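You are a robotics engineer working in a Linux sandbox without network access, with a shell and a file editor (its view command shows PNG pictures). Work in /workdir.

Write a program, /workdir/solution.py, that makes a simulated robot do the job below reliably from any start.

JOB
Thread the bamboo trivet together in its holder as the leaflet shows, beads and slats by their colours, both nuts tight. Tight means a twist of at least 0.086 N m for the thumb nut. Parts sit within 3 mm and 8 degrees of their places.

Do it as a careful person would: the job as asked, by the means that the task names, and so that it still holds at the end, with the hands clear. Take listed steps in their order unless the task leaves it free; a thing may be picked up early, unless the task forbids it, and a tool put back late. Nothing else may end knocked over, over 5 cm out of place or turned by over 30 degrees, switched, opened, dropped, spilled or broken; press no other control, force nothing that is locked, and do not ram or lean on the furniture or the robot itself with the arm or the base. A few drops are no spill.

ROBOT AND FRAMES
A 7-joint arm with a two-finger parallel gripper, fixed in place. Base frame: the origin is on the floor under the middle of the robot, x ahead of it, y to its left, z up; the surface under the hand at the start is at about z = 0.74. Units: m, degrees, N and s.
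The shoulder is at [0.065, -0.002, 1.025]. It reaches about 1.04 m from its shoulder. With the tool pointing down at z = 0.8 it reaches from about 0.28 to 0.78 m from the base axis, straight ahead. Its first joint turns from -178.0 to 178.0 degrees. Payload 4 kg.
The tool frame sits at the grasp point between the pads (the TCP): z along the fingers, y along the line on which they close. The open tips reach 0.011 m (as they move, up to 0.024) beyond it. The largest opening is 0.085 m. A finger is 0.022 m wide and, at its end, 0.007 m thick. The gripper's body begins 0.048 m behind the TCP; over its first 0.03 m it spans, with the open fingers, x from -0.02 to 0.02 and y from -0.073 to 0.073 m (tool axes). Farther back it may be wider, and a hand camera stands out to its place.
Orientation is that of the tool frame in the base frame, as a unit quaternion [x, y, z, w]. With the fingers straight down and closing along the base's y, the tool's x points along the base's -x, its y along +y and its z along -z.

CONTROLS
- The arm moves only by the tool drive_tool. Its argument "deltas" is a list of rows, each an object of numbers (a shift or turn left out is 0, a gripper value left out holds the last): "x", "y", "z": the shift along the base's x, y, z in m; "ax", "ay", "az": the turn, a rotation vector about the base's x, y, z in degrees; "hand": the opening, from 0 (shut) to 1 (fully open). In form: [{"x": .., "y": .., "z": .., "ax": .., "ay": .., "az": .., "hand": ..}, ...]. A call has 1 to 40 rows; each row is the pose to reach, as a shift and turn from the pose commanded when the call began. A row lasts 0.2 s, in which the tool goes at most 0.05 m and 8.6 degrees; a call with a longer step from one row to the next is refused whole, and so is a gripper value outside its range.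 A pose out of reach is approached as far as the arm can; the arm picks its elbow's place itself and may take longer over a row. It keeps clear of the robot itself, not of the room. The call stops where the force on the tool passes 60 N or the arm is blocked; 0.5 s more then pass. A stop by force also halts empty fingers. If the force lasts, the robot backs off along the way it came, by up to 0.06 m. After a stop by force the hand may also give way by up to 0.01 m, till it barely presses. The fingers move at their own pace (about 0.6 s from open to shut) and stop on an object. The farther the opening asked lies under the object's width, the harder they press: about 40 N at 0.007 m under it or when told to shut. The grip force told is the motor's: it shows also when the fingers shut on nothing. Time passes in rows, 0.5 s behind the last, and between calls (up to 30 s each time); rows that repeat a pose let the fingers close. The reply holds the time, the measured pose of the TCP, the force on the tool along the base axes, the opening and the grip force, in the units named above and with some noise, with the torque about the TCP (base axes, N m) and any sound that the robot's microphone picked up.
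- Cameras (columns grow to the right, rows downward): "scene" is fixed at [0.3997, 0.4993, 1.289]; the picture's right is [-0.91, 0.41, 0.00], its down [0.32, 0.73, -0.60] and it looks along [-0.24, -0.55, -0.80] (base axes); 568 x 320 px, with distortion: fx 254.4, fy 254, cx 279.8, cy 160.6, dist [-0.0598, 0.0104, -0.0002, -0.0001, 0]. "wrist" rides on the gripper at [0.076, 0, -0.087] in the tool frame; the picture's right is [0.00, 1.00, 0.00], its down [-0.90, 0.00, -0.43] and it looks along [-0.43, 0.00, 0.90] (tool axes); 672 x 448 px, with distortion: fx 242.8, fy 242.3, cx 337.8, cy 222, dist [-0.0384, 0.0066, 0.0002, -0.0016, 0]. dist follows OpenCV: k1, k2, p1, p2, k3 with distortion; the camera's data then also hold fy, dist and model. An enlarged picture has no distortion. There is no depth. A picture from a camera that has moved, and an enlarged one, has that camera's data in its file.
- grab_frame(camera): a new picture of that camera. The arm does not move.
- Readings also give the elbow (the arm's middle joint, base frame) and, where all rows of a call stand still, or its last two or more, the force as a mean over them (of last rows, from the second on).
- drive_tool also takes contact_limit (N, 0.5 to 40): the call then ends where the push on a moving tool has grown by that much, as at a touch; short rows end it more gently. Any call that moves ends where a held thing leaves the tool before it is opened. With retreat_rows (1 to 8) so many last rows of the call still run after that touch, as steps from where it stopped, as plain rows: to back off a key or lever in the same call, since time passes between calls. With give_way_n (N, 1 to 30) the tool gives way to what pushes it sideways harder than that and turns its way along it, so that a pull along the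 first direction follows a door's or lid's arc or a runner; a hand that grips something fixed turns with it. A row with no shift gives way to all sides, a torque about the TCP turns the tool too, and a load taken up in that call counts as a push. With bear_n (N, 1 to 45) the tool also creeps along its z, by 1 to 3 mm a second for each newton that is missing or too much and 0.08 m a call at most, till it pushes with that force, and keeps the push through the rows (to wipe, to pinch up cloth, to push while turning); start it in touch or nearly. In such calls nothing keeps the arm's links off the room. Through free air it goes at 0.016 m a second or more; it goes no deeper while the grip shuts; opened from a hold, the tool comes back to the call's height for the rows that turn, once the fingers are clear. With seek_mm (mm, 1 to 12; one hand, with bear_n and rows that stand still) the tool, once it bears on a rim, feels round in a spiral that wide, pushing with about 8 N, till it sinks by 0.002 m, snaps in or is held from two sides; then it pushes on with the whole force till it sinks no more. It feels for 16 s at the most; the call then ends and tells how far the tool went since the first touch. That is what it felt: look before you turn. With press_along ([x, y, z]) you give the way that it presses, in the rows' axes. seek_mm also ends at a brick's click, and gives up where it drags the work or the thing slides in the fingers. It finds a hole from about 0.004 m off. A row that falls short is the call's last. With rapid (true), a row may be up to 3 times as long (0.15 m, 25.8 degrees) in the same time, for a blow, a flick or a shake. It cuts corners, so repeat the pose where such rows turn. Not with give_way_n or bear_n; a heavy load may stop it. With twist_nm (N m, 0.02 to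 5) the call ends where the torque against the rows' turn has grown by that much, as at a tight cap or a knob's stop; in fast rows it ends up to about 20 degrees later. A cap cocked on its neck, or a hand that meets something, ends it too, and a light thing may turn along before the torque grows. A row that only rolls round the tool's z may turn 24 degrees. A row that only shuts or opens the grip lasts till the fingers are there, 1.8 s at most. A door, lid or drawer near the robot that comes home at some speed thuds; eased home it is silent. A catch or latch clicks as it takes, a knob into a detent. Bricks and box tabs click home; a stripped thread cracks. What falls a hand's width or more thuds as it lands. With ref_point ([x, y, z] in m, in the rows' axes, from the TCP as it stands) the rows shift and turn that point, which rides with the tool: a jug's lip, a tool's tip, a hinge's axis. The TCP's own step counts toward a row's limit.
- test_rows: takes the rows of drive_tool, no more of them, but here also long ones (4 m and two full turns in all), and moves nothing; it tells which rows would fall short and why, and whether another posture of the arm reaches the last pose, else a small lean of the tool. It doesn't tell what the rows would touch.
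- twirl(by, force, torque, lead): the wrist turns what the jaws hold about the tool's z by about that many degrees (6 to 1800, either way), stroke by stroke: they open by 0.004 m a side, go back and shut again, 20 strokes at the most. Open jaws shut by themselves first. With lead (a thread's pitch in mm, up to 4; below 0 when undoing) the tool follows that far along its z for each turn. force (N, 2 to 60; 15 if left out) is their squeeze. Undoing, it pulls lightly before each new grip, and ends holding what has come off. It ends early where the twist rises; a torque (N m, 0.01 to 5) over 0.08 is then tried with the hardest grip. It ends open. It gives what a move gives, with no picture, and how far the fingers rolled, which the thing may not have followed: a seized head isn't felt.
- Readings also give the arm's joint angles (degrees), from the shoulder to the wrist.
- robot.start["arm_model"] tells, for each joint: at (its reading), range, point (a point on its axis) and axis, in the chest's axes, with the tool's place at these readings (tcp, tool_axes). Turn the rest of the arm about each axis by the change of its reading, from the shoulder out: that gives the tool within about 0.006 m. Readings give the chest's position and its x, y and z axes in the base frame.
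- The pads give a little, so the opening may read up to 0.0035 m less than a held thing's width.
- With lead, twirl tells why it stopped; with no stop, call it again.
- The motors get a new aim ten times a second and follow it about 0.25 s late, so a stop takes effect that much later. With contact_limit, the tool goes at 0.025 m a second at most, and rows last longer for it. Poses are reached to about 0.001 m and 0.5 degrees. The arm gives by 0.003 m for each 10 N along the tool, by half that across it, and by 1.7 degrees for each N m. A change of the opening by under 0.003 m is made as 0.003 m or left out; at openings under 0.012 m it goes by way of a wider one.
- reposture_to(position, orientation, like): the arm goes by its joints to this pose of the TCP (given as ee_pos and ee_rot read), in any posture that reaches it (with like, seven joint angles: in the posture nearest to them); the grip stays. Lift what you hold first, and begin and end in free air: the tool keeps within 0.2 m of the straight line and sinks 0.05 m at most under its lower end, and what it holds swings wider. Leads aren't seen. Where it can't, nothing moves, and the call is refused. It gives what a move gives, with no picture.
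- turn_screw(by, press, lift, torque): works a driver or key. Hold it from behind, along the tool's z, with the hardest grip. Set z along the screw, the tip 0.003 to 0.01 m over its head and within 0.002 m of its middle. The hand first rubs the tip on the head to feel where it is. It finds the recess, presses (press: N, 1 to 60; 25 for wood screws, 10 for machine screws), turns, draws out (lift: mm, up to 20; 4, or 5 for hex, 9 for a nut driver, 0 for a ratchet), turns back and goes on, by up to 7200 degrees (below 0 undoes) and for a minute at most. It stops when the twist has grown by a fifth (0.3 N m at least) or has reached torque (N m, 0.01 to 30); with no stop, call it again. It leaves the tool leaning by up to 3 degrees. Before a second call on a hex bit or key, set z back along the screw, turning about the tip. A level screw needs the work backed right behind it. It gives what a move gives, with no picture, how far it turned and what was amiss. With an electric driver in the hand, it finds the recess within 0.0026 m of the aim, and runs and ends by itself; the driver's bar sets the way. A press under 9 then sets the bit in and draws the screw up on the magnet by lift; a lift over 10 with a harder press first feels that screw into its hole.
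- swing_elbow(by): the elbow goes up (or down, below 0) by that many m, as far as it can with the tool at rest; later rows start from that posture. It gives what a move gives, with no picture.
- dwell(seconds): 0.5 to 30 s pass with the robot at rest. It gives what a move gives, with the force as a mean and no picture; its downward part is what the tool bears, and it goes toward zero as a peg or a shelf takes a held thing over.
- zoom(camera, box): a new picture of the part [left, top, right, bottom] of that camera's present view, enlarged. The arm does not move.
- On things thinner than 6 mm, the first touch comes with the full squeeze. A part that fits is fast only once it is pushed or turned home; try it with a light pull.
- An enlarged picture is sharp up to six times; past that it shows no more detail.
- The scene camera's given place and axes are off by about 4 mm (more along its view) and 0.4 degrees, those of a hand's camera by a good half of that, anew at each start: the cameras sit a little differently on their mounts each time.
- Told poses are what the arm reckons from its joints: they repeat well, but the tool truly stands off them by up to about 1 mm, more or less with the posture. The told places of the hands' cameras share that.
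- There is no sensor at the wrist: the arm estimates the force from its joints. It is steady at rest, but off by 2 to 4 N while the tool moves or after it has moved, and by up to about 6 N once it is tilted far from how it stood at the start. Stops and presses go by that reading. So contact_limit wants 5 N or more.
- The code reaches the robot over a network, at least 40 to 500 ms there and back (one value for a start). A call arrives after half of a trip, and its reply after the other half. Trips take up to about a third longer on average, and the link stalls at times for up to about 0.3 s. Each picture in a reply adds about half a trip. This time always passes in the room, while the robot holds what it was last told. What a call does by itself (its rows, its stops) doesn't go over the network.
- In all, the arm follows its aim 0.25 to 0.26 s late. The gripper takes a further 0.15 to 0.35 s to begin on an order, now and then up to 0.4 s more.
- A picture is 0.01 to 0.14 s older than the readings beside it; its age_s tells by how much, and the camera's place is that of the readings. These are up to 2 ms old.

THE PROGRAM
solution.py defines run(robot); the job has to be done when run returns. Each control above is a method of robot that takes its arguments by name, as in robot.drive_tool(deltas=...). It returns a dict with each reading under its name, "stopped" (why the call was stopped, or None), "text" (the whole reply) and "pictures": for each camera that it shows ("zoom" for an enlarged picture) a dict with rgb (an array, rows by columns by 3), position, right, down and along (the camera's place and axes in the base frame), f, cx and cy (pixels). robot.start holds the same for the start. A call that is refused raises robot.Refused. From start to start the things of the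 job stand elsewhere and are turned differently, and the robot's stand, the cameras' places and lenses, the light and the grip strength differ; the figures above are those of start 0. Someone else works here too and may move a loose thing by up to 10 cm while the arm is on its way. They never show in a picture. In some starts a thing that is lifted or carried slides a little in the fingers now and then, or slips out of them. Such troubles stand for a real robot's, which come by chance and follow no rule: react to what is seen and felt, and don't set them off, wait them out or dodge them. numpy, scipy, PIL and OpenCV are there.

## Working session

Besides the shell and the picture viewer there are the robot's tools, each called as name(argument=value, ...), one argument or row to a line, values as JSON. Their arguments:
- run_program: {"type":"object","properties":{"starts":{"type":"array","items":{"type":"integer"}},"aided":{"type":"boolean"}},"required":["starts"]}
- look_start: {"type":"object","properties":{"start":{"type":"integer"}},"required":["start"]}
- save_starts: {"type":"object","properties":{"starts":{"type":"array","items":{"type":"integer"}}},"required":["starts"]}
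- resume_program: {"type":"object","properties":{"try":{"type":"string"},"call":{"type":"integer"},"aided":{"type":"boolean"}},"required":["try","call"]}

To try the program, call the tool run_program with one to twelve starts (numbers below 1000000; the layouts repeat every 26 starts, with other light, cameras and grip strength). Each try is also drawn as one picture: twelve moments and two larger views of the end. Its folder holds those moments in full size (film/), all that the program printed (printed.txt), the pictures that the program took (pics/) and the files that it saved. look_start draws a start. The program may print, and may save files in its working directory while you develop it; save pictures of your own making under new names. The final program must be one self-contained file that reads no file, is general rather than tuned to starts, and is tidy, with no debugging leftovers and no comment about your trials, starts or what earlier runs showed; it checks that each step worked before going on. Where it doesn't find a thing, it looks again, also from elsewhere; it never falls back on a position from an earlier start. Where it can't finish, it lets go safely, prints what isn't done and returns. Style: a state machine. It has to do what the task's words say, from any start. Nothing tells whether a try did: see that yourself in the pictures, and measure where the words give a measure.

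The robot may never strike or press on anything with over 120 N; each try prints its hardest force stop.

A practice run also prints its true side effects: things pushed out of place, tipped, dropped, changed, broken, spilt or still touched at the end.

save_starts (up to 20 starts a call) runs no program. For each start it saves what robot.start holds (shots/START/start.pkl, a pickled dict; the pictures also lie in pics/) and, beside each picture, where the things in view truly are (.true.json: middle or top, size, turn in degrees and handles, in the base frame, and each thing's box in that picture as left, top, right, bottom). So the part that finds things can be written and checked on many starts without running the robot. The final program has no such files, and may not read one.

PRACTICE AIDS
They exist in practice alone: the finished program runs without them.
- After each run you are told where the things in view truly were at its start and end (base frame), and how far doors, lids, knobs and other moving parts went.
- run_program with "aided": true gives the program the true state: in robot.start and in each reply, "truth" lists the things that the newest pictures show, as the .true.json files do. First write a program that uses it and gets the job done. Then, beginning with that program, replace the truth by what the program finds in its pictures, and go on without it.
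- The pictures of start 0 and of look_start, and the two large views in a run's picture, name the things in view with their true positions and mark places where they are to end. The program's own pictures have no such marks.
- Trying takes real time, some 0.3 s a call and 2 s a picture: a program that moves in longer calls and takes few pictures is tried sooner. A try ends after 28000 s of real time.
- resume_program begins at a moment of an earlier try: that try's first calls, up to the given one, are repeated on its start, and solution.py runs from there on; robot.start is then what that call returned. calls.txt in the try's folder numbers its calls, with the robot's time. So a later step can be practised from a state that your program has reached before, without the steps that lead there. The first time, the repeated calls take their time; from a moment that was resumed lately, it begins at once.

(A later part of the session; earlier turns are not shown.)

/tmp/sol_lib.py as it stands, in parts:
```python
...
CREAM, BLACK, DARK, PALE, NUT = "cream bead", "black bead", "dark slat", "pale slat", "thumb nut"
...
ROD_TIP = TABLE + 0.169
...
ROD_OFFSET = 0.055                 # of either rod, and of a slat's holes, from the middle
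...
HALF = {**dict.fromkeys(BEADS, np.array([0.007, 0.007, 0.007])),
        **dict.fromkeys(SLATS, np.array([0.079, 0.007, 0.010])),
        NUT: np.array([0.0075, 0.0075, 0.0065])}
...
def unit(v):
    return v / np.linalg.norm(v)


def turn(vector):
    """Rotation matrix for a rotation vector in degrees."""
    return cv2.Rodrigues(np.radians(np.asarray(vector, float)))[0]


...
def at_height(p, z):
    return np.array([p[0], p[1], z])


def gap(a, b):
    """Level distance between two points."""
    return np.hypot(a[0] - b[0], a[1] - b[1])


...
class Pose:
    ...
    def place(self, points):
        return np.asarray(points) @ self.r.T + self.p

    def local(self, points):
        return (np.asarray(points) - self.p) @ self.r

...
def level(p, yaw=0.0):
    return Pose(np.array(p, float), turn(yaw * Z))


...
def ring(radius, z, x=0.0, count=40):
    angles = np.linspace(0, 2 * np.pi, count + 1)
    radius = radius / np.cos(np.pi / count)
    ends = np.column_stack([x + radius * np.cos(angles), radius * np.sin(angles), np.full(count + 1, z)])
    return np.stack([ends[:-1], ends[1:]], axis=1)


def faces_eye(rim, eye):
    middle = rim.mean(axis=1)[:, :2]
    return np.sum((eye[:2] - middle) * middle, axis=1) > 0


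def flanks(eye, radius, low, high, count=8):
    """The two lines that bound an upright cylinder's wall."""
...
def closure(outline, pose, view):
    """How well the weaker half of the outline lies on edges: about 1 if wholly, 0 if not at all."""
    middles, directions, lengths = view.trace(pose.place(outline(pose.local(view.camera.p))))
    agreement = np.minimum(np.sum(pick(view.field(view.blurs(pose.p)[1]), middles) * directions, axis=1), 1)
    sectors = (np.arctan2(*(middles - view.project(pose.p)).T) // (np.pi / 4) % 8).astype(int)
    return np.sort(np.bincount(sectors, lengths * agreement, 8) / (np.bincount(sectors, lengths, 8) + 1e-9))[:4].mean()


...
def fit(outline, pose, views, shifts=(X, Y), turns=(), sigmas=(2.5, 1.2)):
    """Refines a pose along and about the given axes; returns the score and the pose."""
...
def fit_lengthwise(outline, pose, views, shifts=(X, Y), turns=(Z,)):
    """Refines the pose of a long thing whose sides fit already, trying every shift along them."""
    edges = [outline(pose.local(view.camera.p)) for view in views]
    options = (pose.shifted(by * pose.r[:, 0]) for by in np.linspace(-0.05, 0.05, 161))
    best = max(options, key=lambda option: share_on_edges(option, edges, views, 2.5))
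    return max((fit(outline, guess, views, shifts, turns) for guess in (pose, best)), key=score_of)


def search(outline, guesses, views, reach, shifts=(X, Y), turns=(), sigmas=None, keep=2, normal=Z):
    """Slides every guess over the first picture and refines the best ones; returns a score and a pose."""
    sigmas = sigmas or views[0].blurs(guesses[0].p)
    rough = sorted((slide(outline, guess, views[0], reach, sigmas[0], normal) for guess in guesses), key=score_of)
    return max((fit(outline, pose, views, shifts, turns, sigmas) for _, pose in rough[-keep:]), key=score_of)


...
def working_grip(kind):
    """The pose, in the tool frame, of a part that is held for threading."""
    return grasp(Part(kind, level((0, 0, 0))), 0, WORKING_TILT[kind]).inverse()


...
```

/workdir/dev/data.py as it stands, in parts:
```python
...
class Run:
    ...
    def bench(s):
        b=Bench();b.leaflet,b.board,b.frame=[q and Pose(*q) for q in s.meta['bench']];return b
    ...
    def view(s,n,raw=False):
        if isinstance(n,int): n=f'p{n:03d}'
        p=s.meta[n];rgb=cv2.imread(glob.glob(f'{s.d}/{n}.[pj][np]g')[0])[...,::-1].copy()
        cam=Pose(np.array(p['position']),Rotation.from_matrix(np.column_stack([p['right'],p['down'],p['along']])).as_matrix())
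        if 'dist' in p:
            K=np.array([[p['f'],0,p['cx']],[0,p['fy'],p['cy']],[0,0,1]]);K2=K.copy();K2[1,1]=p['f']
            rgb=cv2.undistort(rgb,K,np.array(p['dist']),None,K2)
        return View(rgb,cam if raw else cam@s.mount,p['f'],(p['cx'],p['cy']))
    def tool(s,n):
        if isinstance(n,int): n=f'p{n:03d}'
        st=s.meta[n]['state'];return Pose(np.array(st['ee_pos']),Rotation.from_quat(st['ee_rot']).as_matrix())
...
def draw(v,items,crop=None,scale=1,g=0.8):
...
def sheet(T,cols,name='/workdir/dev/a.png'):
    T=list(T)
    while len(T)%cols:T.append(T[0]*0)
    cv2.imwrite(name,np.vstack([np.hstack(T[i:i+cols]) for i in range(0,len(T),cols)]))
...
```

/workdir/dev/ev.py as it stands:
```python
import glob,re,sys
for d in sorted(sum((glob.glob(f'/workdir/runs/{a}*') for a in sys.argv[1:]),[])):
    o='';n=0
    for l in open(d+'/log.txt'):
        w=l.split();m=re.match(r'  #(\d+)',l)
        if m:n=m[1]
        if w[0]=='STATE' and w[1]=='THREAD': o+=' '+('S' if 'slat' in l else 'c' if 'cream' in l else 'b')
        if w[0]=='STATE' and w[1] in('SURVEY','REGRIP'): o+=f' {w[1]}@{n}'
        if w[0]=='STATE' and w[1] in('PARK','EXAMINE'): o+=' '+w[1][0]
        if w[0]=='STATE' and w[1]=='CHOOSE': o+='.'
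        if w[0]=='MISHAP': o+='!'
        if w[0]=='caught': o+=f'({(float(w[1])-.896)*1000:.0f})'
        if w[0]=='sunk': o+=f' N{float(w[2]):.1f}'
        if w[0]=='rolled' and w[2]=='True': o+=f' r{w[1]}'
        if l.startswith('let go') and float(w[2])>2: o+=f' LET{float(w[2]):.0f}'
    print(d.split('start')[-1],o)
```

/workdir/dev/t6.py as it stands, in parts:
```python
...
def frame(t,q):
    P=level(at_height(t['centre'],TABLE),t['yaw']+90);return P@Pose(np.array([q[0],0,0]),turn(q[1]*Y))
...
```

```bash
cd /workdir/dev; python3 lg.py 026_start19 92 120 200; python3 ev.py 026
```

```text
#92 zoom (dark slat [0.523 -0.164 0.931] -90.0 0)
rod 0.7402 [-0.93 -0.29  0.  ]
#93 192.5 drive 4 [522.9 -273.6 948.4] [-90.2 0.2 0.0] F [0.2 1.0 1.3] w 0.014 41.1 q [-27 35 6 75 -3 69 -56]
#94 zoom (dark slat [0.523 -0.274 0.931] -90.0 0)
rod 0.7165 [-1.11 -0.17  0.  ]
#95 194.5 drive 4 [540.3 -273.9 939.5] [-90.1 0.2 0.0] F [0.2 -0.2 1.2] w 0.014 40.3 q [-26 37 6 72 -4 69 -57]
STATE THREAD [(dark slat 0)]
#96 196.8 drive 25 [541.1 -274.1 923.0] [-90.1 0.2 0.0] F [0.6 0.1 0.4] w 0.014 40.7 q [-26 38 6 74 -4 67 -57] row 8: TOUCH
caught 0.8954
#97 201.6 drive 20 [538.5 -273.3 921.5] [-89.8 0.3 -0.2] F [1.2 0.2 0.2] w 0.014 41.7 q [-26 38 6 74 -4 67 -56]
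#98 207.4 drive 25 [539.8 -273.3 837.9] [-89.8 0.3 -0.2] F [-1.1 -0.6 1.0] w 0.014 40.8 q [-25 44 6 80 -5 55 -56]
let go -0.1
#99 209.2 drive 3 [539.8 -273.4 838.2] [-89.8 0.3 -0.2] F [-1.0 -0.6 1.4] w 0.0257 0 q [-25 44 6 80 -5 55 -56]
#100 211 drive 5 [539.4 -273.4 994.4] [-89.8 0.3 -0.2] F [1.1 -0.5 -0.1] w 0.0257 0.1 q [-25 35 8 66 -4 78 -56]
STATE CHECK [(dark slat 0)]
#101 216 drive 20 [365.0 -215.3 994.4] [30.0 20.1 -0.0] F [0.7 -0.4 -0.2] w 0.0397 0.1 q [-66 10 -16 109 -19 58 89]
#102 217.6 drive 4 [364.4 -215.6 880.5] [30.2 19.7 0.2] F [-0.4 -1.0 0.3] w 0.0397 0.1 q [-65 22 -17 120 -22 36 96]
#103 zoom
seat 0.3615 0.05052 7.061
#104 219.7 drive 4 [364.2 -215.4 993.6] [30.3 19.6 0.1] F [0.6 0.1 -0.9] w 0.0397 0.1 q [-65 10 -15 109 -19 58 89]
#105 221.8 drive 7 [392.6 -194.3 994.1] [0.3 37.1 -0.2] F [-2.6 -0.8 0.0] w 0.0397 0.1 q [-68 1 -15 129 -52 37 93]
#106 223.1 drive 2 [392.7 -194.5 988.9] [0.3 37.1 -0.1] F [-0.5 0.2 1.2] w 0.0397 0.1 q [-68 1 -15 130 -53 36 94]
#107 zoom
seat -0.01911 0.5791 5.892
seat -0.008731 0.7213 3.896
seat -0.04867 0.5752 6.044
#108 226.7 drive 10 [595.2 -381.5 993.6] [30.0 -0.0 -0.0] F [0.0 0.1 0.3] w 0.0397 0.1 q [-36 55 -2 28 2 96 65]
#109 228.3 drive 4 [611.2 -393.2 902.0] [30.0 0.1 0.2] F [-0.1 -1.0 -0.3] w 0.0397 0 q [-36 60 -2 34 2 86 64]
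#110 zoom
seat 0.1711 0.1287 3.915
#111 230.5 drive 4 [595.1 -381.5 994.0] [30.0 0.1 0.2] F [-0.3 -0.7 0.8] w 0.0397 0.1 q [-36 55 -2 27 2 97 65]
#112 234.9 drive 18 [668.4 -153.8 996.9] [-77.4 20.2 0.2] F [-2.2 -0.5 1.2] w 0.0397 0 q [7 42 27 59 0 72 -65]
#113 zoom
seat -0.002789 0.6554 6.323
seat -0.008459 0.6524 5.788
seat -0.009495 0.8727 6.425
#114 238.6 drive 12 [372.0 -324.8 993.5] [-46.2 20.1 -0.1] F [0.5 0.0 1.2] w 0.0397 0.1 q [-31 9 18 110 -5 40 5]
#115 240.2 drive 4 [371.3 -324.6 880.5] [-46.3 20.0 0.0] F [-0.4 -1.0 1.3] w 0.0397 0.1 q [-36 20 12 121 -14 18 14]
#116 zoom
seat 0.2365 0.07045 7.175
#117 242.3 drive 4 [371.6 -324.0 994.6] [-46.1 20.1 0.1] F [-0.1 -0.4 0.3] w 0.0397 0.1 q [-30 9 18 110 -5 40 5]
#118 243.7 drive 3 [371.6 -324.6 997.0] [-46.3 20.0 0.0] F [-1.7 -0.9 -0.5] w 0.0397 0.1 q [-30 9 19 110 -5 41 5]
#119 zoom
seat -0.008157 0.7172 5.464
seat -0.002543 0.9238 4.937
seat -0.03209 0.7134 5.502
NEXT black bead
#120 zoom
seat 0.003031 0.2698 3.568
STATE CHOOSE [(black bead -1)]
chosen <black bead [616.8 -57.6 747.0] t0 h0 s0.84> [-5.9 37.   0. ] 0.031
STATE APPROACH [(black bead -1)]
13  SURVEY@3. c(1). c. S. b(0). b(1). S(-1). c(0). c. S. b(-0). b(1). S(-0)(-4) LET2. N3.1 r2160 r2177. N3.4 r2182 r2184
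15  SURVEY@3. c(0). c. P. S! P. S! S! P. P. S! P. P. S! S! P. S! S! P. S! S! P. S! S!
16  SURVEY@3. c(0). c(1). S(-1). b(0). b. S(1). c. c(1). S(-1)(-20). b(0).!! SURVEY@310. E P. b.! SURVEY@394. P. S(1). N2.6 r2173 r2175. N2.6 r2213 r2215
18  SURVEY@3. c(-1). c(1). S(-0). b(-0). b. S(4) LET2. c. c. S. b(0). E b. P. S(3). N3.8 r2184 r2186. N2.6 r2184 r2186
19  SURVEY@3. c. c(1). S(-1). b. b. S(0). c(1). c(1). S(0). b. b(-0). P.! SURVEY@360. S(0). N1.7 r2259 r2261. N3.3 r2190 r2192
20  SURVEY@3. c(0). c. S(0). b(-1). b(-0). S. c(0). c. P. S. b(-0). b. P. S. N2.6 r2174 r2176. E P. N3.4 r2171 r2173
21  SURVEY@3. c(-2). c(-2). S. b. b. S. c. c. P. S(-2). b. b. P. S. N4.2 r2159 r2161. N3.8 r2183 r2185
22  SURVEY@3. c. c(-1). S(-0). b(-1). b. S(1). c(0). c. P. S.!! SURVEY@316. b. E P. b. P. S(1). N4.1 r2160 r2162. N3.0 r2160 r2161
23  SURVEY@3. c. c(-1). S(0). SURVEY@106. b(-1). b. S(0). c. c. S(0)(-2). b(-1). b(-1). P. S. N3.7 r2174 r2176. N2.5 r2166 r2168
24  SURVEY@3. c(-1). c. S(-1). b. b. S. c(-0). c(-0). P. S. b. b(-0). P. S. N4.5 r2174 r2176. N4.5 r2174 r2175
25  SURVEY@3.!! P.!! P.!! P.!! P.!! P.!!
5  SURVEY@3. c. c(1). S. b. b(1). S(1). c. c.! SURVEY@236. P. P. S. b. b.! SURVEY@380. P. S(-1). N3.8 r2173 r2174. N3.1 r2171 r2189
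```

```bash
cd /workdir/dev; cat > t18.py <<'E'
from data import *
r=Run('026_start19');b=r.bench()
seat=Pose(at_height(b.frame.p,.790),b.frame.r)
T=[]
for n in (103,110,116):
    v=r.view(n);s,p=search(slat_outline,[seat],[v],.005);print(n,s,(p.p-seat.p)*1000,closure(slat_outline,p,v),closure(slat_outline,seat,v))
    s2,p2=fit(slat_outline,seat,[v]);print('   ',s2,(p2.p-seat.p)*1000,closure(slat_outline,p2,v))
    T+=[draw(v,[]),draw(v,[(slat_outline,p),(slat_outline,seat,(0,0,255))])]
sheet(T,2)
E
python3 t18.py
```

```text
103 0.4146236906840631 [-6.96  2.58  0.  ] 0.36650664046847115 0.005052562347823322
    0.18884532907675047 [-0.71  2.45  0.  ] 0.06777901399778404
110 0.3168943339718299 [-3.99  1.7   0.  ] 0.1764707094722045 0.007211436822958231
    0.23522343835042417 [1.15 1.87 0.  ] 0.061318141224634304
116 0.3920760722878249 [-7.42  1.14  0.  ] 0.24977748468402836 -0.015455794009836269
    0.22358651634920226 [-1.13  0.76  0.  ] 0.02551936822858997
```

View /workdir/dev/a.png

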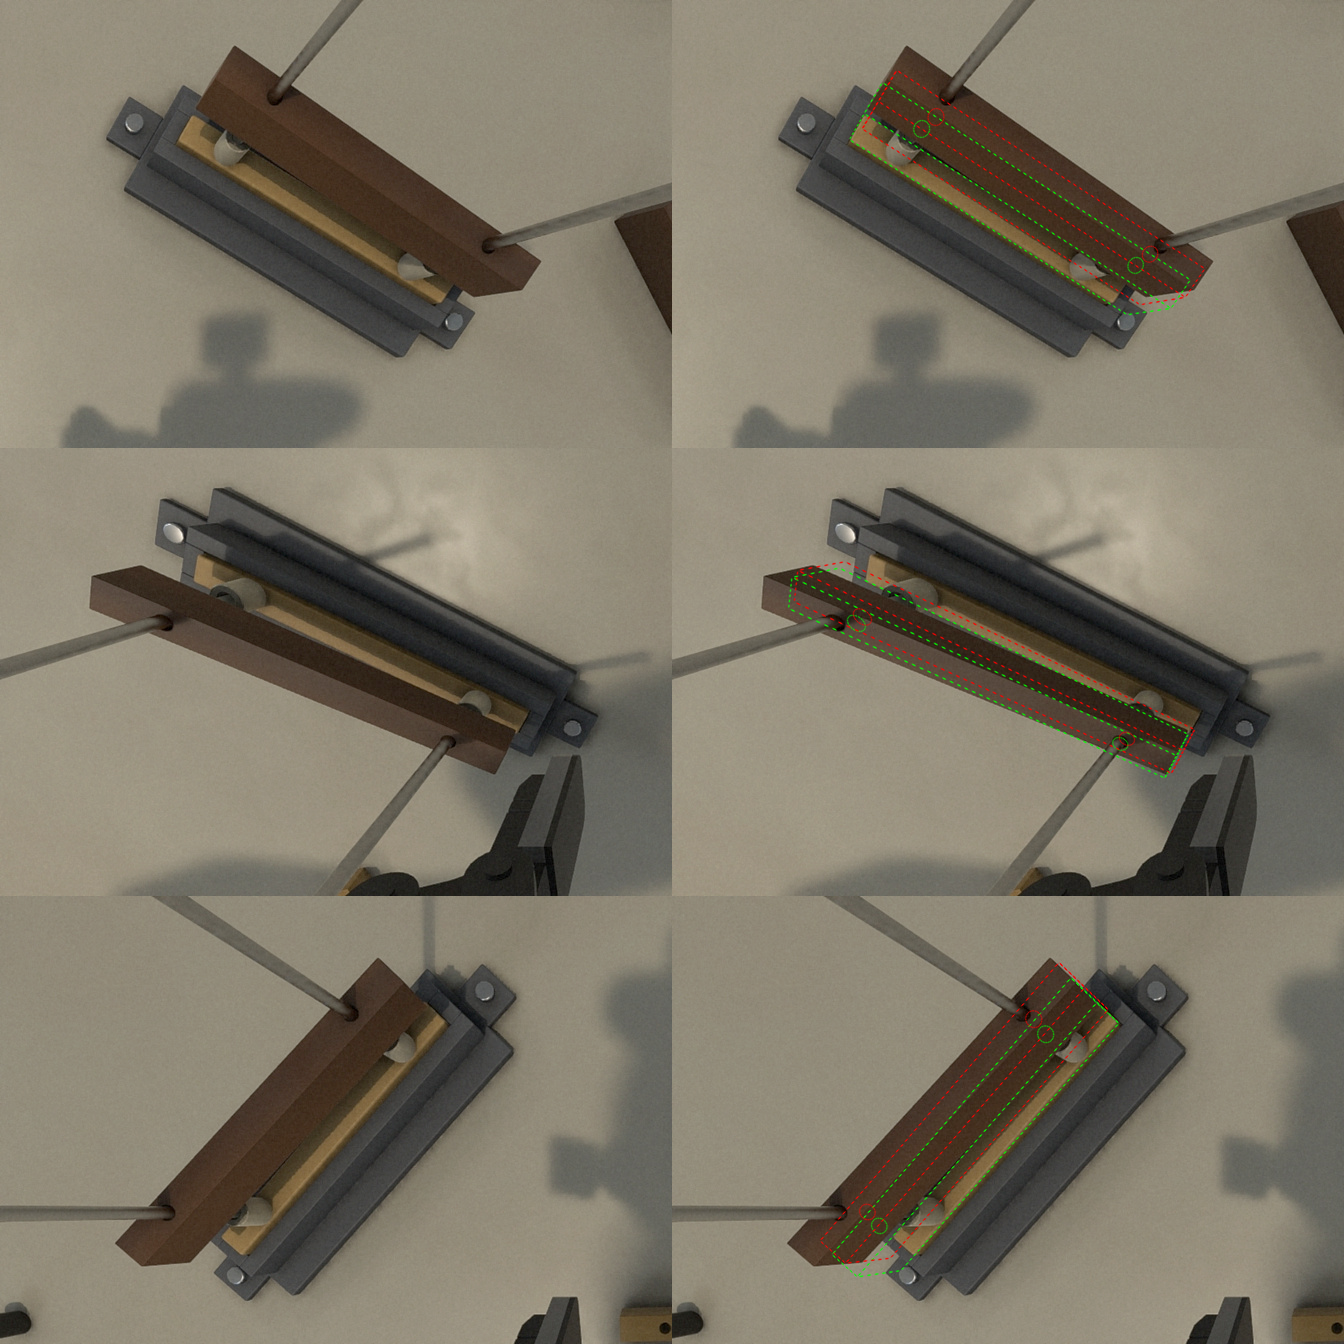

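```bash
cd /workdir/dev; cat > t19.py <<'E'
from data import *
import sys
for d in sorted(sum((glob.glob(f'/workdir/runs/{a}*') for a in sys.argv[1:]),[])):
    r=Run(d);b=r.bench()
    if not b.frame: continue
    last={}
    for k in sorted((k for k in r.meta if k[0]=='p' and k[1:].isdigit()),key=lambda k:int(k[1:])):
        m=r.meta[k]
        if m['state']['grip_force']>5 and False: continue
        for t in m.get('truth') or []:
            if t['name'] in HALF:
                q=b.frame.local(np.array(t['centre']))
                on=abs(q[1])<.004 and (abs(q[0])<.004 if 'slat' in t['name'] else abs(abs(q[0])-.055)<.004) and t['centre'][2]<.915
                z=t['centre'][2]
                good=min(abs(z-s) for s in ({CREAM:(.773,.841),BLACK:(.807,.875),DARK:(.790,.858),PALE:(.756,.824,.892),NUT:(.908,)}[t['name']]))<.002
                if on and not good: print(d[14:],k,round(m['state']['clock']),t['name'],t['centre'],t['tilt'])
E
python3 t19.py 026 021
```

```text
021_start4 p180 361 pale slat [0.541, -0.224, 0.902] 4
021_start4 p183 366 pale slat [0.541, -0.224, 0.902] 4
021_start4 p189 379 pale slat [0.541, -0.224, 0.902] 4
021_start4 p195 391 pale slat [0.541, -0.224, 0.902] 4
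021_start4 p197 393 pale slat [0.541, -0.224, 0.902] 4
026_start19 p103 218 dark slat [0.54, -0.275, 0.797] 3
026_start19 p107 223 dark slat [0.54, -0.275, 0.797] 3
026_start19 p110 228 dark slat [0.54, -0.275, 0.797] 3
026_start19 p113 235 dark slat [0.54, -0.275, 0.797] 3
026_start19 p116 240 dark slat [0.54, -0.275, 0.797] 3
026_start19 p119 244 dark slat [0.54, -0.275, 0.797] 3
026_start19 p120 244 dark slat [0.54, -0.275, 0.797] 3
026_start19 p123 250 dark slat [0.54, -0.275, 0.797] 3
026_start19 p130 264 dark slat [0.54, -0.275, 0.797] 3
026_start19 p132 266 dark slat [0.54, -0.275, 0.797] 3
```

```bash
cd /workdir/dev; cat mk.py s3.py; cat > t20.py <<'E'
from data import *
import re,time
# slat hover + in-hand looks: old result against lengthwise refit
for d in sorted(glob.glob('/workdir/runs/026_*')):
    L=open(d+'/log.txt').read().split('\n');r=Run(d);b=r.bench();o=[];cnt=0
    for i,l in enumerate(L):
        m=re.match(r'again <(\w+ slat) (\[.*?\]) t(\d) h(-?\d+)',l)
        if m and m[3]!='1' and cnt<7:
            cnt+=1
            n=int(re.match(r'  #(\d+)',L[i-1])[1]);v=r.view(n)
            pose=Pose(np.array(eval(m[2]))/1000,turn(float(m[4])*Z)@turn((90 if m[3]=='2' else 0)*X))
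            s0,p0=fit(slat_outline,pose,[v],turns=[Z])
            s,p=fit_lengthwise(slat_outline,p0,[v])
            T=[t for t in r.meta[f'p{n:03d}']['truth'] or [] if t['name']==m[1]]
            if not T: continue
            t=min(T,key=lambda t:gap(t['centre'],p.p))
            o.append(f"{n}:{s0:.2f}/{gap(p0.p,t['centre'])*1000:.0f}>{s:.2f}/{gap(p.p,t['centre'])*1000:.0f}")
    print(d[14:],*o)
E
python3 t20.py
```

```text
"""mk.py <try> <parts done> <STATE> ['extra python'] -> r.py resume hook"""
import sys,pickle,numpy as np
m=pickle.load(open(f'/workdir/runs/{sys.argv[1]}/data.pkl','rb'))
P=lambda q:f'Pose(np.array({np.array(q[0]).tolist()}), np.array({np.array(q[1]).tolist()}))'
open('/workdir/dev/r.py','w').write(f'''
def RESUME(spy):
    st = dict(spy.start)
    if 'arm_model' not in st: st['arm_model'] = {{'point': [[0.06, 0, 0], [0, 0, 0]]}}
    if 'wrist' not in st.get('pictures', {{}}): st['pictures'] = spy.r.grab_frame(camera='wrist')['pictures']
    if 'ee_pos' not in st: st = {{**spy.r.dwell(seconds=.5), **st}}
    spy.start = st; spy.last = dict(st)
    spy.job = job = Assembly(spy); b = job.bench; arm = job.arm
    arm.mount_error = {P(m['mount'])}
    b.leaflet, b.board, b.frame = {', '.join(map(P,m['bench']))}
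    for _ in range({sys.argv[2]}): job.step_done()
    job.grip = working_grip(job.kind); job.part = Part(job.kind, level(job.seat))
    job.line = level(at_height(job.seat, ROD_TIP), heading(b.frame.r[:, 0]) - (180 if job.kind in SLATS else 90))
    job.calibrate = lambda: State.{sys.argv[3]}
    {sys.argv[4] if len(sys.argv)>4 else ''}
    job.run()
''')
def SETUP(job):
    job.todo = [job.todo[2], job.todo[5], job.todo[8]]
    thread = job.thread
    def bad():
        if job.regrips: return thread()
        off = .0013 * X
        job.arm.move(job.on_line(ROD_TIP - .006), step=.003, limit=6)
        job.arm.move(job.on_line(ROD_TIP - .007, 1).shifted(2 * off), job.on_line(ROD_SHOULDER - .012, 1).shifted(2 * off), step=.003, limit=6)
        dbg('deliberate', job.underside())
        job.threaded = True; job.arm.open_to(.026); job.arm.rise()
        return State.CHECK
    job.thread = bad
026_start13 77:0.84/1>0.84/1 153:0.94/2>0.94/2 230:0.89/2>0.89/2 312:0.88/1>0.88/1
026_start15 81:0.65/21>0.92/2 99:0.71/21>0.99/1 130:0.68/28>0.99/1 170:0.65/28>0.98/2 188:0.68/28>0.98/2 219:0.65/28>0.99/1 237:0.67/28>0.99/2
026_start16 79:1.02/1>1.02/1 151:0.95/1>0.95/1 226:0.99/0>0.99/0 386:0.93/1>0.93/1 420:0.98/1>0.98/1 432:0.99/0>0.99/0
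026_start18 84:0.93/2>0.93/2 166:0.93/3>0.94/3 242:0.92/2>0.92/2 323:0.86/2>0.86/2 337:0.96/1>0.96/1
026_start19 81:0.99/1>0.99/1 175:0.97/1>0.97/1 258:0.80/0>0.80/0 343:0.84/0>0.84/0 357:0.15/84>0.15/84 385:0.96/1>0.96/1
026_start20 76:1.02/2>1.02/2 157:0.98/2>0.98/2 229:0.95/2>0.95/2 243:0.96/0>0.96/0 325:0.99/1>0.99/1 339:0.97/2>0.97/2
026_start21 79:0.95/2>0.95/2 163:0.97/1>0.97/1 238:0.90/2>0.90/2 250:0.93/1>0.93/1 330:0.90/1>0.90/1 344:0.96/1>0.96/1
026_start22 80:0.98/2>0.98/2 161:0.94/2>0.94/2 243:0.95/1>0.95/1 258:0.96/2>0.96/2 416:0.97/1>0.97/1 430:0.94/1>0.94/1
026_start23 79:0.92/2>0.92/2 182:0.96/1>0.96/1 253:0.85/1>0.85/1 330:0.98/1>0.98/1 342:0.95/1>0.95/1
026_start24 80:0.95/1>0.95/1 159:0.94/1>0.94/1 235:0.89/1>0.89/1 249:0.92/1>0.92/1 325:0.84/1>0.84/1 341:0.96/0>0.96/0
026_start25
026_start5 77:0.96/0>0.96/0 157:0.96/2>0.96/2 228:0.98/1>0.98/1 264:0.78/2>0.82/17 377:0.12/65>0.16/89 406:0.99/2>0.99/2
```

```bash
cd /workdir/dev; python3 lg.py 026_start5 258 272 150 | cut -c1-260; cat > t21.py <<'E'
from data import *
import re
r=Run('026_start5');v=r.view(264)
L=open(r.d+'/log.txt').read().split('\n')
i=[i for i,l in enumerate(L) if l.startswith('  #264')][0]
m=re.match(r'again <(\w+ slat) (\[.*?\]) t(\d) h(-?\d+)',L[i+1])
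pose=Pose(np.array(eval(m[2]))/1000,turn(float(m[4])*Z)@turn((90 if m[3]=='2' else 0)*X))
s0,p0=fit(slat_outline,pose,[v],turns=[Z]);s,p=fit_lengthwise(slat_outline,p0,[v])
sheet([draw(v,[(slat_outline,p0)]),draw(v,[(slat_outline,p,(0,0,255))])],2)
E
python3 t21.py
```

```text
#258 zoom
frame [ 0.59 -0.17  0.77] 90.15 <dark slat [706.2 -197.3 747.0] t2 h91 s0.71> <pale slat [753.8 -382.9 750.0] t0 h93 s0.97> <thumb nut [460.3 83.7 746
STATE CHOOSE [(dark slat 0)]
chosen <dark slat [706.2 -197.3 747.0] t2 h91 s0.71> [-89.18  52.     0.  ] 0.036
STATE APPROACH [(dark slat 0)]
#259 538.1 drive 17 [706.3 -182.8 993.9] [-89.3 52.2 0.0] F [0.1 -1.8 -0.4] w 0.0356 0
#260 539.5 drive 3 [706.2 -182.2 1038.7] [-89.0 52.1 0.2] F [1.6 -1.5 -0.2] w 0.0356 0
#261 541.1 repos 0 [706.3 -183.1 1038.4] [-89.2 52.1 0.0] F [1.2 -1.9 0.3] w 0.0356 0.1
#262 542.5 drive 3 [706.2 -182.9 1038.3] [-89.2 52.1 0.0] F [1.2 -1.9 0.5] w 0.0356 0
#263 544.8 drive 7 [705.7 -182.6 805.3] [-89.3 52.2 0.0] F [1.3 -2.0 1.2] w 0.0356 0.2
#264 zoom (dark slat [0.706 -0.198 0.747] 91.0 90)
again <dark slat [704.4 -199.2 747.0] t2 h91 s0.77>
STATE TAKE [(dark slat 0)]
#265 546.6 drive 2 [704.5 -183.7 788.2] [-89.2 52.1 0.0] F [0.7 -1.4 0.6] w 0.0356 0
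#266 548.6 drive 6 [704.4 -184.3 765.9] [-89.2 52.1 0.0] F [0.9 -0.1 2.1] w 0.0356 0
#267 550.4 drive 3 [704.4 -184.5 766.0] [-89.2 52.1 0.0] F [0.9 -0.2 2.5] w 0.02 30.7
#268 552 drive 4 [703.8 -184.4 805.8] [-89.7 52.0 0.0] F [1.0 -1.5 -1.0] w 0.02 31
STATE PARK [(dark slat 0)]
parking <dark slat [700.0 -70.0 819.0] t1 h-96 s1.00> [ 83.76 -38.     0.  ]
#269 554.4 drive 4 [703.9 -184.6 886.1] [-89.7 52.0 0.0] F [1.7 -1.7 -1.0] w 0.02 30.5
#270 560.2 drive 25 [692.4 -75.0 885.7] [52.7 -22.1 0.3] F [0.3 -0.5 -0.3] w 0.02 31
#271 562.2 drive 6 [702.6 -51.2 886.1] [83.8 -38.2 -0.1] F [0.3 -1.4 0.7] w 0.02 30.7
#272 563.4 drive 2 [701.8 -51.4 874.1] [83.6 -38.2 0.0] F [1.0 -1.8 -0.1] w 0.02 30.8
```

View /workdir/dev/a.png

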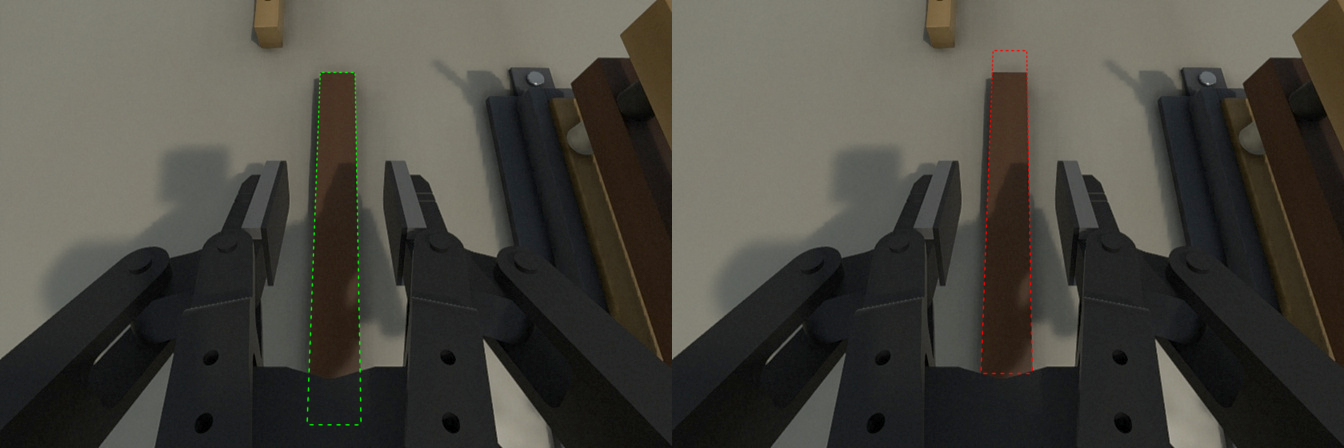

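```bash
cd /workdir/dev; cat > t22.py <<'E'
from data import *
import re,time
for d in sorted(glob.glob('/workdir/runs/02[16]_*')):
    L=open(d+'/log.txt').read().split('\n');r=Run(d);o=[];cnt=0;first=False
    for i,l in enumerate(L):
        if l.startswith('STATE'): slat='slat' in l;first=True
        if l.startswith('held') and slat and first and cnt<6:
            first=False;cnt+=1
            n=int(re.match(r'  #(\d+)',L[i-1])[1]);view=r.view(n);tool=r.tool(n)
            expected=tool@working_grip(DARK)
            hinge, sight = tool.r[:, 1], unit(expected.p - view.camera.p)
            guesses = [Pose(expected.p + depth * sight, turn(slant * hinge) @ expected.r) for slant in range(-18, 19, 3) for depth in (-0.004, 0.0, 0.004)]
            s0, p0 = search(slat_outline, guesses, [view], 0.008, np.eye(3), [hinge], keep=4, normal=sight)
            s,p=fit_lengthwise(slat_outline,p0,[view],np.eye(3),[hinge])
            T=[t for t in r.meta[f'p{n:03d}']['truth'] or [] if 'slat' in t['name']]
            if not T: continue
            t=min(T,key=lambda t:np.linalg.norm(t['centre']-p.p))
            o.append(f"{n}:{s0:.2f}/{gap(p0.p,t['centre'])*1000:.0f}>{s:.2f}/{gap(p.p,t['centre'])*1000:.0f}")
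    print(d[14:],*o)
E
python3 t22.py
```

```text
021_start1 83:0.75/1>0.78/1 146:0.78/1>0.81/1 218:0.75/2>0.77/2 290:0.78/1>0.81/1
021_start10 75:0.80/2>0.82/2 144:0.82/2>0.84/2 219:0.77/2>0.79/2 313:0.79/2>0.82/2
021_start11 118:0.81/2>0.83/2 191:0.77/2>0.79/2 273:0.75/2>0.76/2 363:0.77/1>0.79/1
021_start12 73:0.80/0>0.82/0 142:0.79/1>0.80/1 243:0.74/1>0.73/0 319:0.77/1>0.79/1
021_start14 73:0.83/2>0.85/2 167:0.87/2>0.89/2 248:0.84/2>0.85/2 318:0.87/1>0.89/1
021_start17 74:0.73/2>0.75/2 144:0.75/3>0.76/3 232:0.73/2>0.74/2 323:0.75/3>0.76/3
021_start2 79:0.77/3>0.79/3 152:0.76/2>0.78/2 237:0.78/2>0.79/2 321:0.80/2>0.82/2
021_start3 74:0.81/1>0.82/1 152:0.86/1>0.88/1 243:0.83/1>0.85/1 391:0.85/1>0.87/1
021_start4 72:0.78/3>0.77/3 163:0.76/3>0.77/3 241:0.74/2>0.74/2 328:0.79/3>0.81/3
021_start5 69:0.78/2>0.80/2 174:0.84/2>0.86/2 240:0.81/2>0.83/2 399:0.82/2>0.84/2
021_start7 74:0.82/2>0.82/2 163:0.83/2>0.85/2 222:0.77/2>0.79/2 298:0.83/3>0.85/3
021_start8 75:0.79/1>0.81/1 147:0.77/0>0.80/0 215:0.76/1>0.75/1 297:0.78/1>0.81/1
026_start13 84:0.79/1>0.82/1 160:0.75/2>0.78/2 241:0.75/1>0.76/1 323:0.79/1>0.82/1
026_start15 88:0.59/23>0.72/1 106:0.64/23>0.74/1 119:0.57/26>0.77/1 137:0.61/31>0.74/1 150:0.59/34>0.68/1 177:0.56/30>0.58/30
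026_start16 86:0.82/0>0.84/0 158:0.79/1>0.82/1 233:0.77/1>0.78/1 439:0.83/1>0.85/1
026_start18 91:0.75/2>0.76/2 173:0.71/2>0.73/2 249:0.75/2>0.76/2 344:0.77/2>0.79/2
026_start19 88:0.77/1>0.79/1 182:0.75/0>0.75/0 265:0.78/1>0.79/1 392:0.77/1>0.78/1
026_start20 83:0.80/1>0.81/1 164:0.82/2>0.85/2 250:0.81/1>0.81/1 346:0.83/1>0.85/1
026_start21 86:0.82/1>0.83/1 170:0.80/1>0.82/2 257:0.80/2>0.81/2 351:0.83/1>0.86/1
026_start22 87:0.78/1>0.78/1 168:0.73/1>0.74/1 265:0.74/2>0.73/2 437:0.76/1>0.77/1
026_start23 86:0.75/2>0.75/2 189:0.75/2>0.76/1 260:0.73/2>0.73/2 353:0.75/1>0.76/1
026_start24 87:0.80/1>0.83/1 166:0.81/2>0.84/2 256:0.79/2>0.81/2 348:0.80/1>0.82/1
026_start25
026_start5 84:0.76/2>0.77/2 164:0.82/2>0.84/2 301:0.74/1>0.76/1 425:0.80/2>0.82/2
```

```bash
cd /workdir/dev; cat > t17.py <<'E'
from data import *
import re
def mk(L):
    def short(eye):
        collar = ring(0.0025, -0.0018, count=32)
        hidden = faces_eye(collar, eye) & (np.hypot(eye[0], eye[1]) > 0.3 * eye[2])
        return np.concatenate([ring(0.0015, 0.0, count=24), collar[~hidden]] + flanks(eye, 0.0025, -L, -0.002, 10))
    return short
short=mk(.0065)
T=[];O=[];A=[]
for d in sorted(glob.glob('/workdir/runs/02[16]_*')):
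    L=open(d+'/log.txt').read().split('\n');r=Run(d);b=r.bench()
    for i,l in enumerate(L):
        if l.startswith('STATE'): todo=eval(l[l.index('['):])
        if l.startswith('rod') and todo[0][0]==NUT:
            n=int(re.match(r'  #(\d+)',L[i-1])[1]);V=[r.view(n-2),r.view(n)];tip=at_height(b.frame.place(todo[0][1]*ROD_OFFSET*X),ROD_TIP)
            s,p=search(rod_outline,[level(tip)],V,.007,np.eye(3))
            s2,p2=search(short,[level(tip+h*Z) for h in (-.003,-.0015,0,.0015,.003,.0045)],V,.007,np.eye(3),keep=6)
            k=[float(x.split()[2]) for x in L[i:i+8] if x.startswith('sunk')]
            held=[x for x in L[i-8:i] if x.startswith('held')]
            if k: A.append((k[0],k[0]+(p2.p-p.p)[2]*1000,(p.p-tip)[2]*1000,(p2.p-tip)[2]*1000,k[0]-(p.p-tip)[2]*1000))
            print(f'{d[14:]} {n} {s:.2f} {(p.p-tip)*1000} {s2:.2f} {(p2.p-p.p)*1000} sunk {k}',held[-1][4:40])
A=np.array(A);print(A.mean(0),A.std(0),A.min(0),A.max(0))
E
python3 t17.py
```

```text
021_start1 315 0.61 [ 1.52 -1.39  0.97] 0.87 [ 0.03  0.01 -0.03] sunk [4.088]  0.8844 [-0.7  -0.08 20.15] 0
021_start1 344 0.66 [ 1.51 -0.67  1.42] 0.89 [0.01 0.   0.04] sunk [4.025]  0.8618 [-0.14 -0.03 20.09] 0
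021_start10 338 0.61 [-0.87 -0.73  0.93] 0.81 [ 0.03 -0.01  0.02] sunk [3.817]  0.8937 [-1.01 -0.   19.99] 0
021_start10 367 0.65 [-1.89 -1.15  0.15] 0.86 [ 0.    0.   -0.02] sunk [2.28]  0.8654 [ 0.3   0.03 19.62] 0
021_start11 390 0.61 [ 1.82 -0.68  0.35] 0.79 [-0.01 -0.02 -0.09] sunk [3.729]  0.8813 [-0.31 -0.06 20.67] 0
021_start11 419 0.62 [ 1.4  -0.48  0.4 ] 0.84 [ 0.01 -0.01 -0.1 ] sunk [3.632]  0.9324 [ 0.03  0.08 19.99] 0
021_start12 369 0.65 [ 1.01 -0.41  0.6 ] 0.88 [ 0.01  0.01 -0.07] sunk [3.923]  0.8653 [-0.9  -0.23 20.27] 0
021_start12 425 0.65 [ 0.39 -0.33  0.99] 0.88 [ 0.01 -0.   -0.07] sunk [3.887]  0.8748 [-0.65 -0.13 20.16] 0
021_start14 347 0.64 [-0.35  0.75  1.05] 0.87 [-0.01 -0.01 -0.07] sunk [4.149]  0.9014 [-0.89 -0.11 20.34] 0
021_start14 376 0.64 [-0.9   1.2   1.04] 0.88 [-0.02 -0.   -0.04] sunk [3.815]  0.8924 [-0.3  -0.34 20.2 ] 0
021_start17 350 0.67 [2.21 1.   1.73] 0.91 [-0.01  0.01 -0.05] sunk [1.789]  0.8797 [ 0.37 -0.54 20.15] 0
021_start17 379 0.59 [1.72 1.45 1.07] 0.84 [-0.02  0.   -0.06] sunk [4.109]  0.9048 [-1.31 -0.71 19.97] 0
021_start2 346 0.66 [-2.18 -0.52  0.13] 0.89 [ 0.03  0.01 -0.06] sunk [2.905]  0.8846 [-0.21 -0.26 20.13] 0
021_start2 375 0.66 [-1.63 -0.2   0.57] 0.88 [0.02 0.   0.01] sunk [2.734]  0.8952 [-0.4  -0.17 19.56] 0
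021_start3 448 0.56 [-0.74 -0.96  1.23] 0.71 [ 0.05 -0.03 -0.67] sunk [3.292]  0.8871 [-0.24  0.16 19.17] 0
021_start3 557 0.62 [-1.08 -0.8   1.15] 0.87 [-0.04 -0.01 -0.13] sunk [3.835]  0.8343 [ 0.95  0.31 20.52] 0
021_start4 353 0.61 [-2.06 -1.2   1.3 ] 0.80 [ 0.01 -0.01 -0.04] sunk [3.779]  0.8905 [ 0.41 -0.03 19.87] 0
021_start4 382 0.64 [-2.26 -1.03  1.  ] 0.87 [-0.02  0.01 -0.03] sunk [3.233]  0.8944 [ 0.36 -0.12 19.85] 0
021_start5 426 0.64 [2.71 0.04 1.39] 0.90 [0.03 0.01 0.01] sunk [3.845]  0.9059 [-0.08 -0.43 20.05] 0
021_start5 455 0.63 [ 1.98 -0.    1.26] 0.87 [ 0.01  0.01 -0.02] sunk [3.596]  0.8975 [ 0.28 -0.38 19.61] 0
021_start7 323 0.60 [1.34 1.21 1.27] 0.80 [ 0.01  0.   -0.07] sunk [4.571]  0.8607 [-0.78 -0.3  21.02] 0
021_start7 352 0.61 [0.37 1.38 0.21] 0.84 [-0.   -0.01 -0.03] sunk [3.336]  0.8458 [-1.22 -0.24 20.1 ] 0
021_start8 322 0.64 [ 1.   -0.61  0.54] 0.87 [-0.01  0.   -0.1 ] sunk [4.035]  0.9158 [-0.38 -0.24 20.8 ] 0
021_start8 370 0.65 [ 0.48 -0.63  0.09] 0.86 [ 0.    0.01 -0.  ] sunk [3.44]  0.9002 [ 1.18 -0.5  20.63] 0
026_start13 356 0.66 [0.65 1.64 0.7 ] 0.90 [-0.01  0.02 -0.09] sunk [3.104]  0.8871 [-0.36 -0.55 19.69] 0
026_start13 387 0.65 [0.59 1.49 0.16] 0.88 [-0.04  0.   -0.09] sunk [3.369]  0.8801 [-0.58 -0.55 20.51] 0
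026_start16 470 0.66 [ 0.52 -0.36  1.42] 0.88 [-0.05 -0.01 -0.13] sunk [2.63]  0.9015 [-0.03 -0.32 19.16] 0
026_start16 502 0.64 [-0.02 -0.36  1.36] 0.87 [-0.    0.01 -0.04] sunk [2.634]  0.9281 [ 0.63 -0.34 18.66] 0
026_start18 375 0.60 [ 0.46 -1.49  1.65] 0.80 [-0.01 -0.   -0.04] sunk [3.837]  0.9134 [-0.28  0.04 19.4 ] 0
026_start18 407 0.45 [ 0.55 -1.91  0.88] 0.78 [0.69 0.59 1.4 ] sunk [2.612]  0.9134 [ 0.77  0.18 19.36] 0
026_start19 423 0.64 [0.43 1.04 0.84] 0.88 [ 0.02  0.01 -0.1 ] sunk [1.697]  0.8597 [-0.83 -0.57 20.6 ] 0
026_start19 455 0.66 [0.23 1.15 0.78] 0.91 [ 0.01  0.02 -0.05] sunk [3.257]  0.8841 [-0.59 -0.42 20.06] 0
026_start20 375 0.61 [-1.48  0.7   0.22] 0.81 [ 0.01  0.   -0.06] sunk [2.634]  0.8976 [-0.21 -0.01 20.24] 0
026_start20 435 0.60 [-0.99  0.89  0.88] 0.86 [ 0.02  0.01 -0.  ] sunk [3.358]  0.8603 [ 0.08 -0.11 20.07] 0
026_start21 380 0.62 [1.83 0.05 0.38] 0.86 [-0.03 -0.01 -0.1 ] sunk [4.195]  0.8975 [-0.31 -0.36 21.24] 0
026_start21 411 0.65 [ 1.58  0.65 -0.  ] 0.90 [ 0.01 -0.    0.01] sunk [3.759]  0.9132 [-3.51 -0.45 20.94] 0
026_start22 468 0.62 [-0.17 -0.75  1.82] 0.83 [ 0.   -0.   -0.07] sunk [4.06]  0.921 [ 0.26 -0.   19.67] 0
026_start22 499 0.43 [-1.15 -2.11  0.11] 0.84 [0.84 0.67 1.67] sunk [2.981]  0.8838 [-0.41  0.31 19.29] 0
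026_start23 382 0.59 [-0.36 -1.38  0.87] 0.77 [0.1  0.02 0.07] sunk [3.715]  0.8961 [-0.62  0.39 20.17] 0
026_start23 413 0.42 [-1.03 -1.39 -0.07] 0.80 [0.83 0.65 1.6 ] sunk [2.548]  0.8613 [-0.54  0.14 19.82] 0
026_start24 377 0.62 [-0.95 -0.26  1.18] 0.81 [ 0.02  0.01 -0.03] sunk [4.457]  0.8806 [-0.85 -0.35 20.6 ] 0
026_start24 409 0.63 [-1.38 -0.54  1.28] 0.86 [ 0.01  0.   -0.01] sunk [4.508]  0.8803 [-0.98 -0.06 20.8 ] 0
026_start5 456 0.66 [2.48 0.63 1.35] 0.90 [ 0.01  0.   -0.03] sunk [3.771]  0.9017 [ 0.31 -0.83 20.51] 0
026_start5 488 0.65 [1.76 0.25 0.66] 0.90 [-0.02  0.   -0.06] sunk [3.076]  0.9087 [-0.1  -0.16 19.26] 0
[3.46 3.51 0.85 0.9  2.61] [0.68 0.7  0.5  0.54 0.74] [ 1.7   1.6  -0.07  0.01  0.06] [4.57 4.65 1.82 2.28 3.82]
```

```bash
cd /workdir/dev; python3 - <<'E'
import glob,re,numpy as np
D={}
for d in sorted(glob.glob('/workdir/runs/02[16]_*')):
    for l in open(d+'/log.txt'):
        if l.startswith('STATE'): todo=eval(l[l.index('['):])
        if l.startswith('rod'): D.setdefault((todo[0][0], '25' in d[-2:]),[]).append(float(l.split()[1]))
for k,v in D.items(): print(k,len(v),np.round(np.percentile(v,[0,1,5,50,100]),2))
E
python3 lg.py 026_start23 96 108 150 | cut -c1-330; python3 lg.py 026_start25 28 60 150 | cut -c1-200 | grep -v drive
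```

```text
('cream bead', False) 90 [0.64 0.65 0.66 0.74 0.83]
('dark slat', False) 112 [0.6  0.61 0.63 0.73 0.86]
('black bead', False) 88 [0.65 0.65 0.7  0.76 0.81]
('pale slat', False) 88 [0.61 0.61 0.67 0.77 0.86]
('thumb nut', False) 44 [0.42 0.42 0.46 0.64 0.67]
('cream bead', True) 12 [0.26 0.26 0.26 0.29 0.31]
#96 203.7 drive 25 [589.8 -172.9 837.5] [-89.6 0.2 -0.1] F [0.2 0.9 2.0] w 0.0139 37.5
let go -0.5
#97 205.6 drive 3 [589.9 -172.9 837.9] [-89.9 0.2 -0.1] F [0.8 2.1 1.7] w 0.0257 0
#98 207.3 drive 5 [589.6 -172.9 994.9] [-89.9 0.3 -0.0] F [1.4 2.5 -1.0] w 0.0257 0
STATE CHECK [(dark slat 0)]
#99 212.9 drive 22 [425.1 -122.7 993.7] [46.6 20.1 0.0] F [3.3 0.4 1.4] w 0.0396 0
#100 214.5 drive 4 [424.3 -122.5 882.3] [46.5 20.1 0.1] F [2.6 0.4 1.2] w 0.0396 0.1
#101 zoom
seat 0.7308 0.06363 1.76
NEXT black bead
#102 zoom
seat 0.03036 0.3857 2.209
STATE CHOOSE [(black bead -1)]
chosen <black bead [612.5 310.5 747.0] t0 h0 s0.81> [29.33 37.    0.  ] 0.031
STATE APPROACH [(black bead -1)]
#103 217.2 drive 4 [424.6 -122.6 994.7] [46.5 20.1 -0.1] F [2.4 1.7 -0.9] w 0.0396 0.1
#104 221.7 drive 16 [605.3 307.5 993.9] [29.2 37.0 0.1] F [1.5 0.0 -1.2] w 0.0307 0.1
#105 223.7 drive 6 [606.1 305.8 807.6] [29.2 37.0 0.1] F [1.7 0.4 0.3] w 0.0307 0.1
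#106 zoom
close
STATE SURVEY [(black bead -1)]
#107 227.6 drive 6 [605.3 306.7 994.6] [29.2 37.0 0.1] F [3.2 0.8 -1.3] w 0.0307 0
#108 230.4 drive 6 [572.2 205.6 1077.5] [15.1 52.0 0.0] F [1.0 1.9 -1.1] w 0.0851 0
#28 zoom (cream bead [0.644 0.07 0.747] -53.0 0)
close <cream bead [644.5 70.9 747.0] t0 h0 s0.86>
STATE TAKE [(cream bead -1)]
STATE ALIGN [(cream bead -1)]
#35 zoom (cream bead [0.592 -0.189 0.972] -60.0 0)
held 0.6938 [-7.12 -0.08 22.24] 0
#37 zoom (cream bead [0.572 -0.189 0.929] -60.0 0)
rod 0.2629 [-3.64 -6.07  0.  ]
MISHAP the rods tip was not made out
STATE RECOVER [(cream bead -1)]
#38 65.7 dwell 0 [565.6 -187.6 950.3] [0.4 36.9 -0.1] F [-0.3 1.9 -1.4] w 0.0136 34.1
STATE ALIGN [(cream bead -1)]
#41 zoom (cream bead [0.592 -0.189 0.973] -60.0 0)
held 0.6868 [-7.52 -0.11 21.89] 0
#43 zoom (cream bead [0.573 -0.189 0.929] -60.0 0)
rod 0.2855 [-4.43 -5.88  0.  ]
MISHAP the rods tip was not made out
STATE RECOVER [(cream bead -1)]
#44 72.1 dwell 0 [566.3 -188.0 950.2] [0.4 37.3 0.1] F [-0.6 0.6 -2.9] w 0.0136 33.6
STATE ALIGN [(cream bead -1)]
STATE PARK [(cream bead -1)]
parking <cream bead [525.0 -277.8 747.0] t0 h-31 s1.00> [-30.84  37.    -0.  ]
STATE CHOOSE [(cream bead -1)]
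chosen <cream bead [525.0 -277.8 747.0] t0 h-31 s1.00> [-30.84  37.     0.  ] 0.031
STATE APPROACH [(cream bead -1)]
#54 zoom (cream bead [0.525 -0.279 0.747] -93.0 0)
close <cream bead [526.2 -278.9 747.0] t0 h0 s0.86>
#58 zoom (cream bead [0.525 -0.279 0.747] -93.0 0)
close <cream bead [526.2 -277.8 747.0] t0 h0 s0.88>
STATE TAKE [(cream bead -1)]
```

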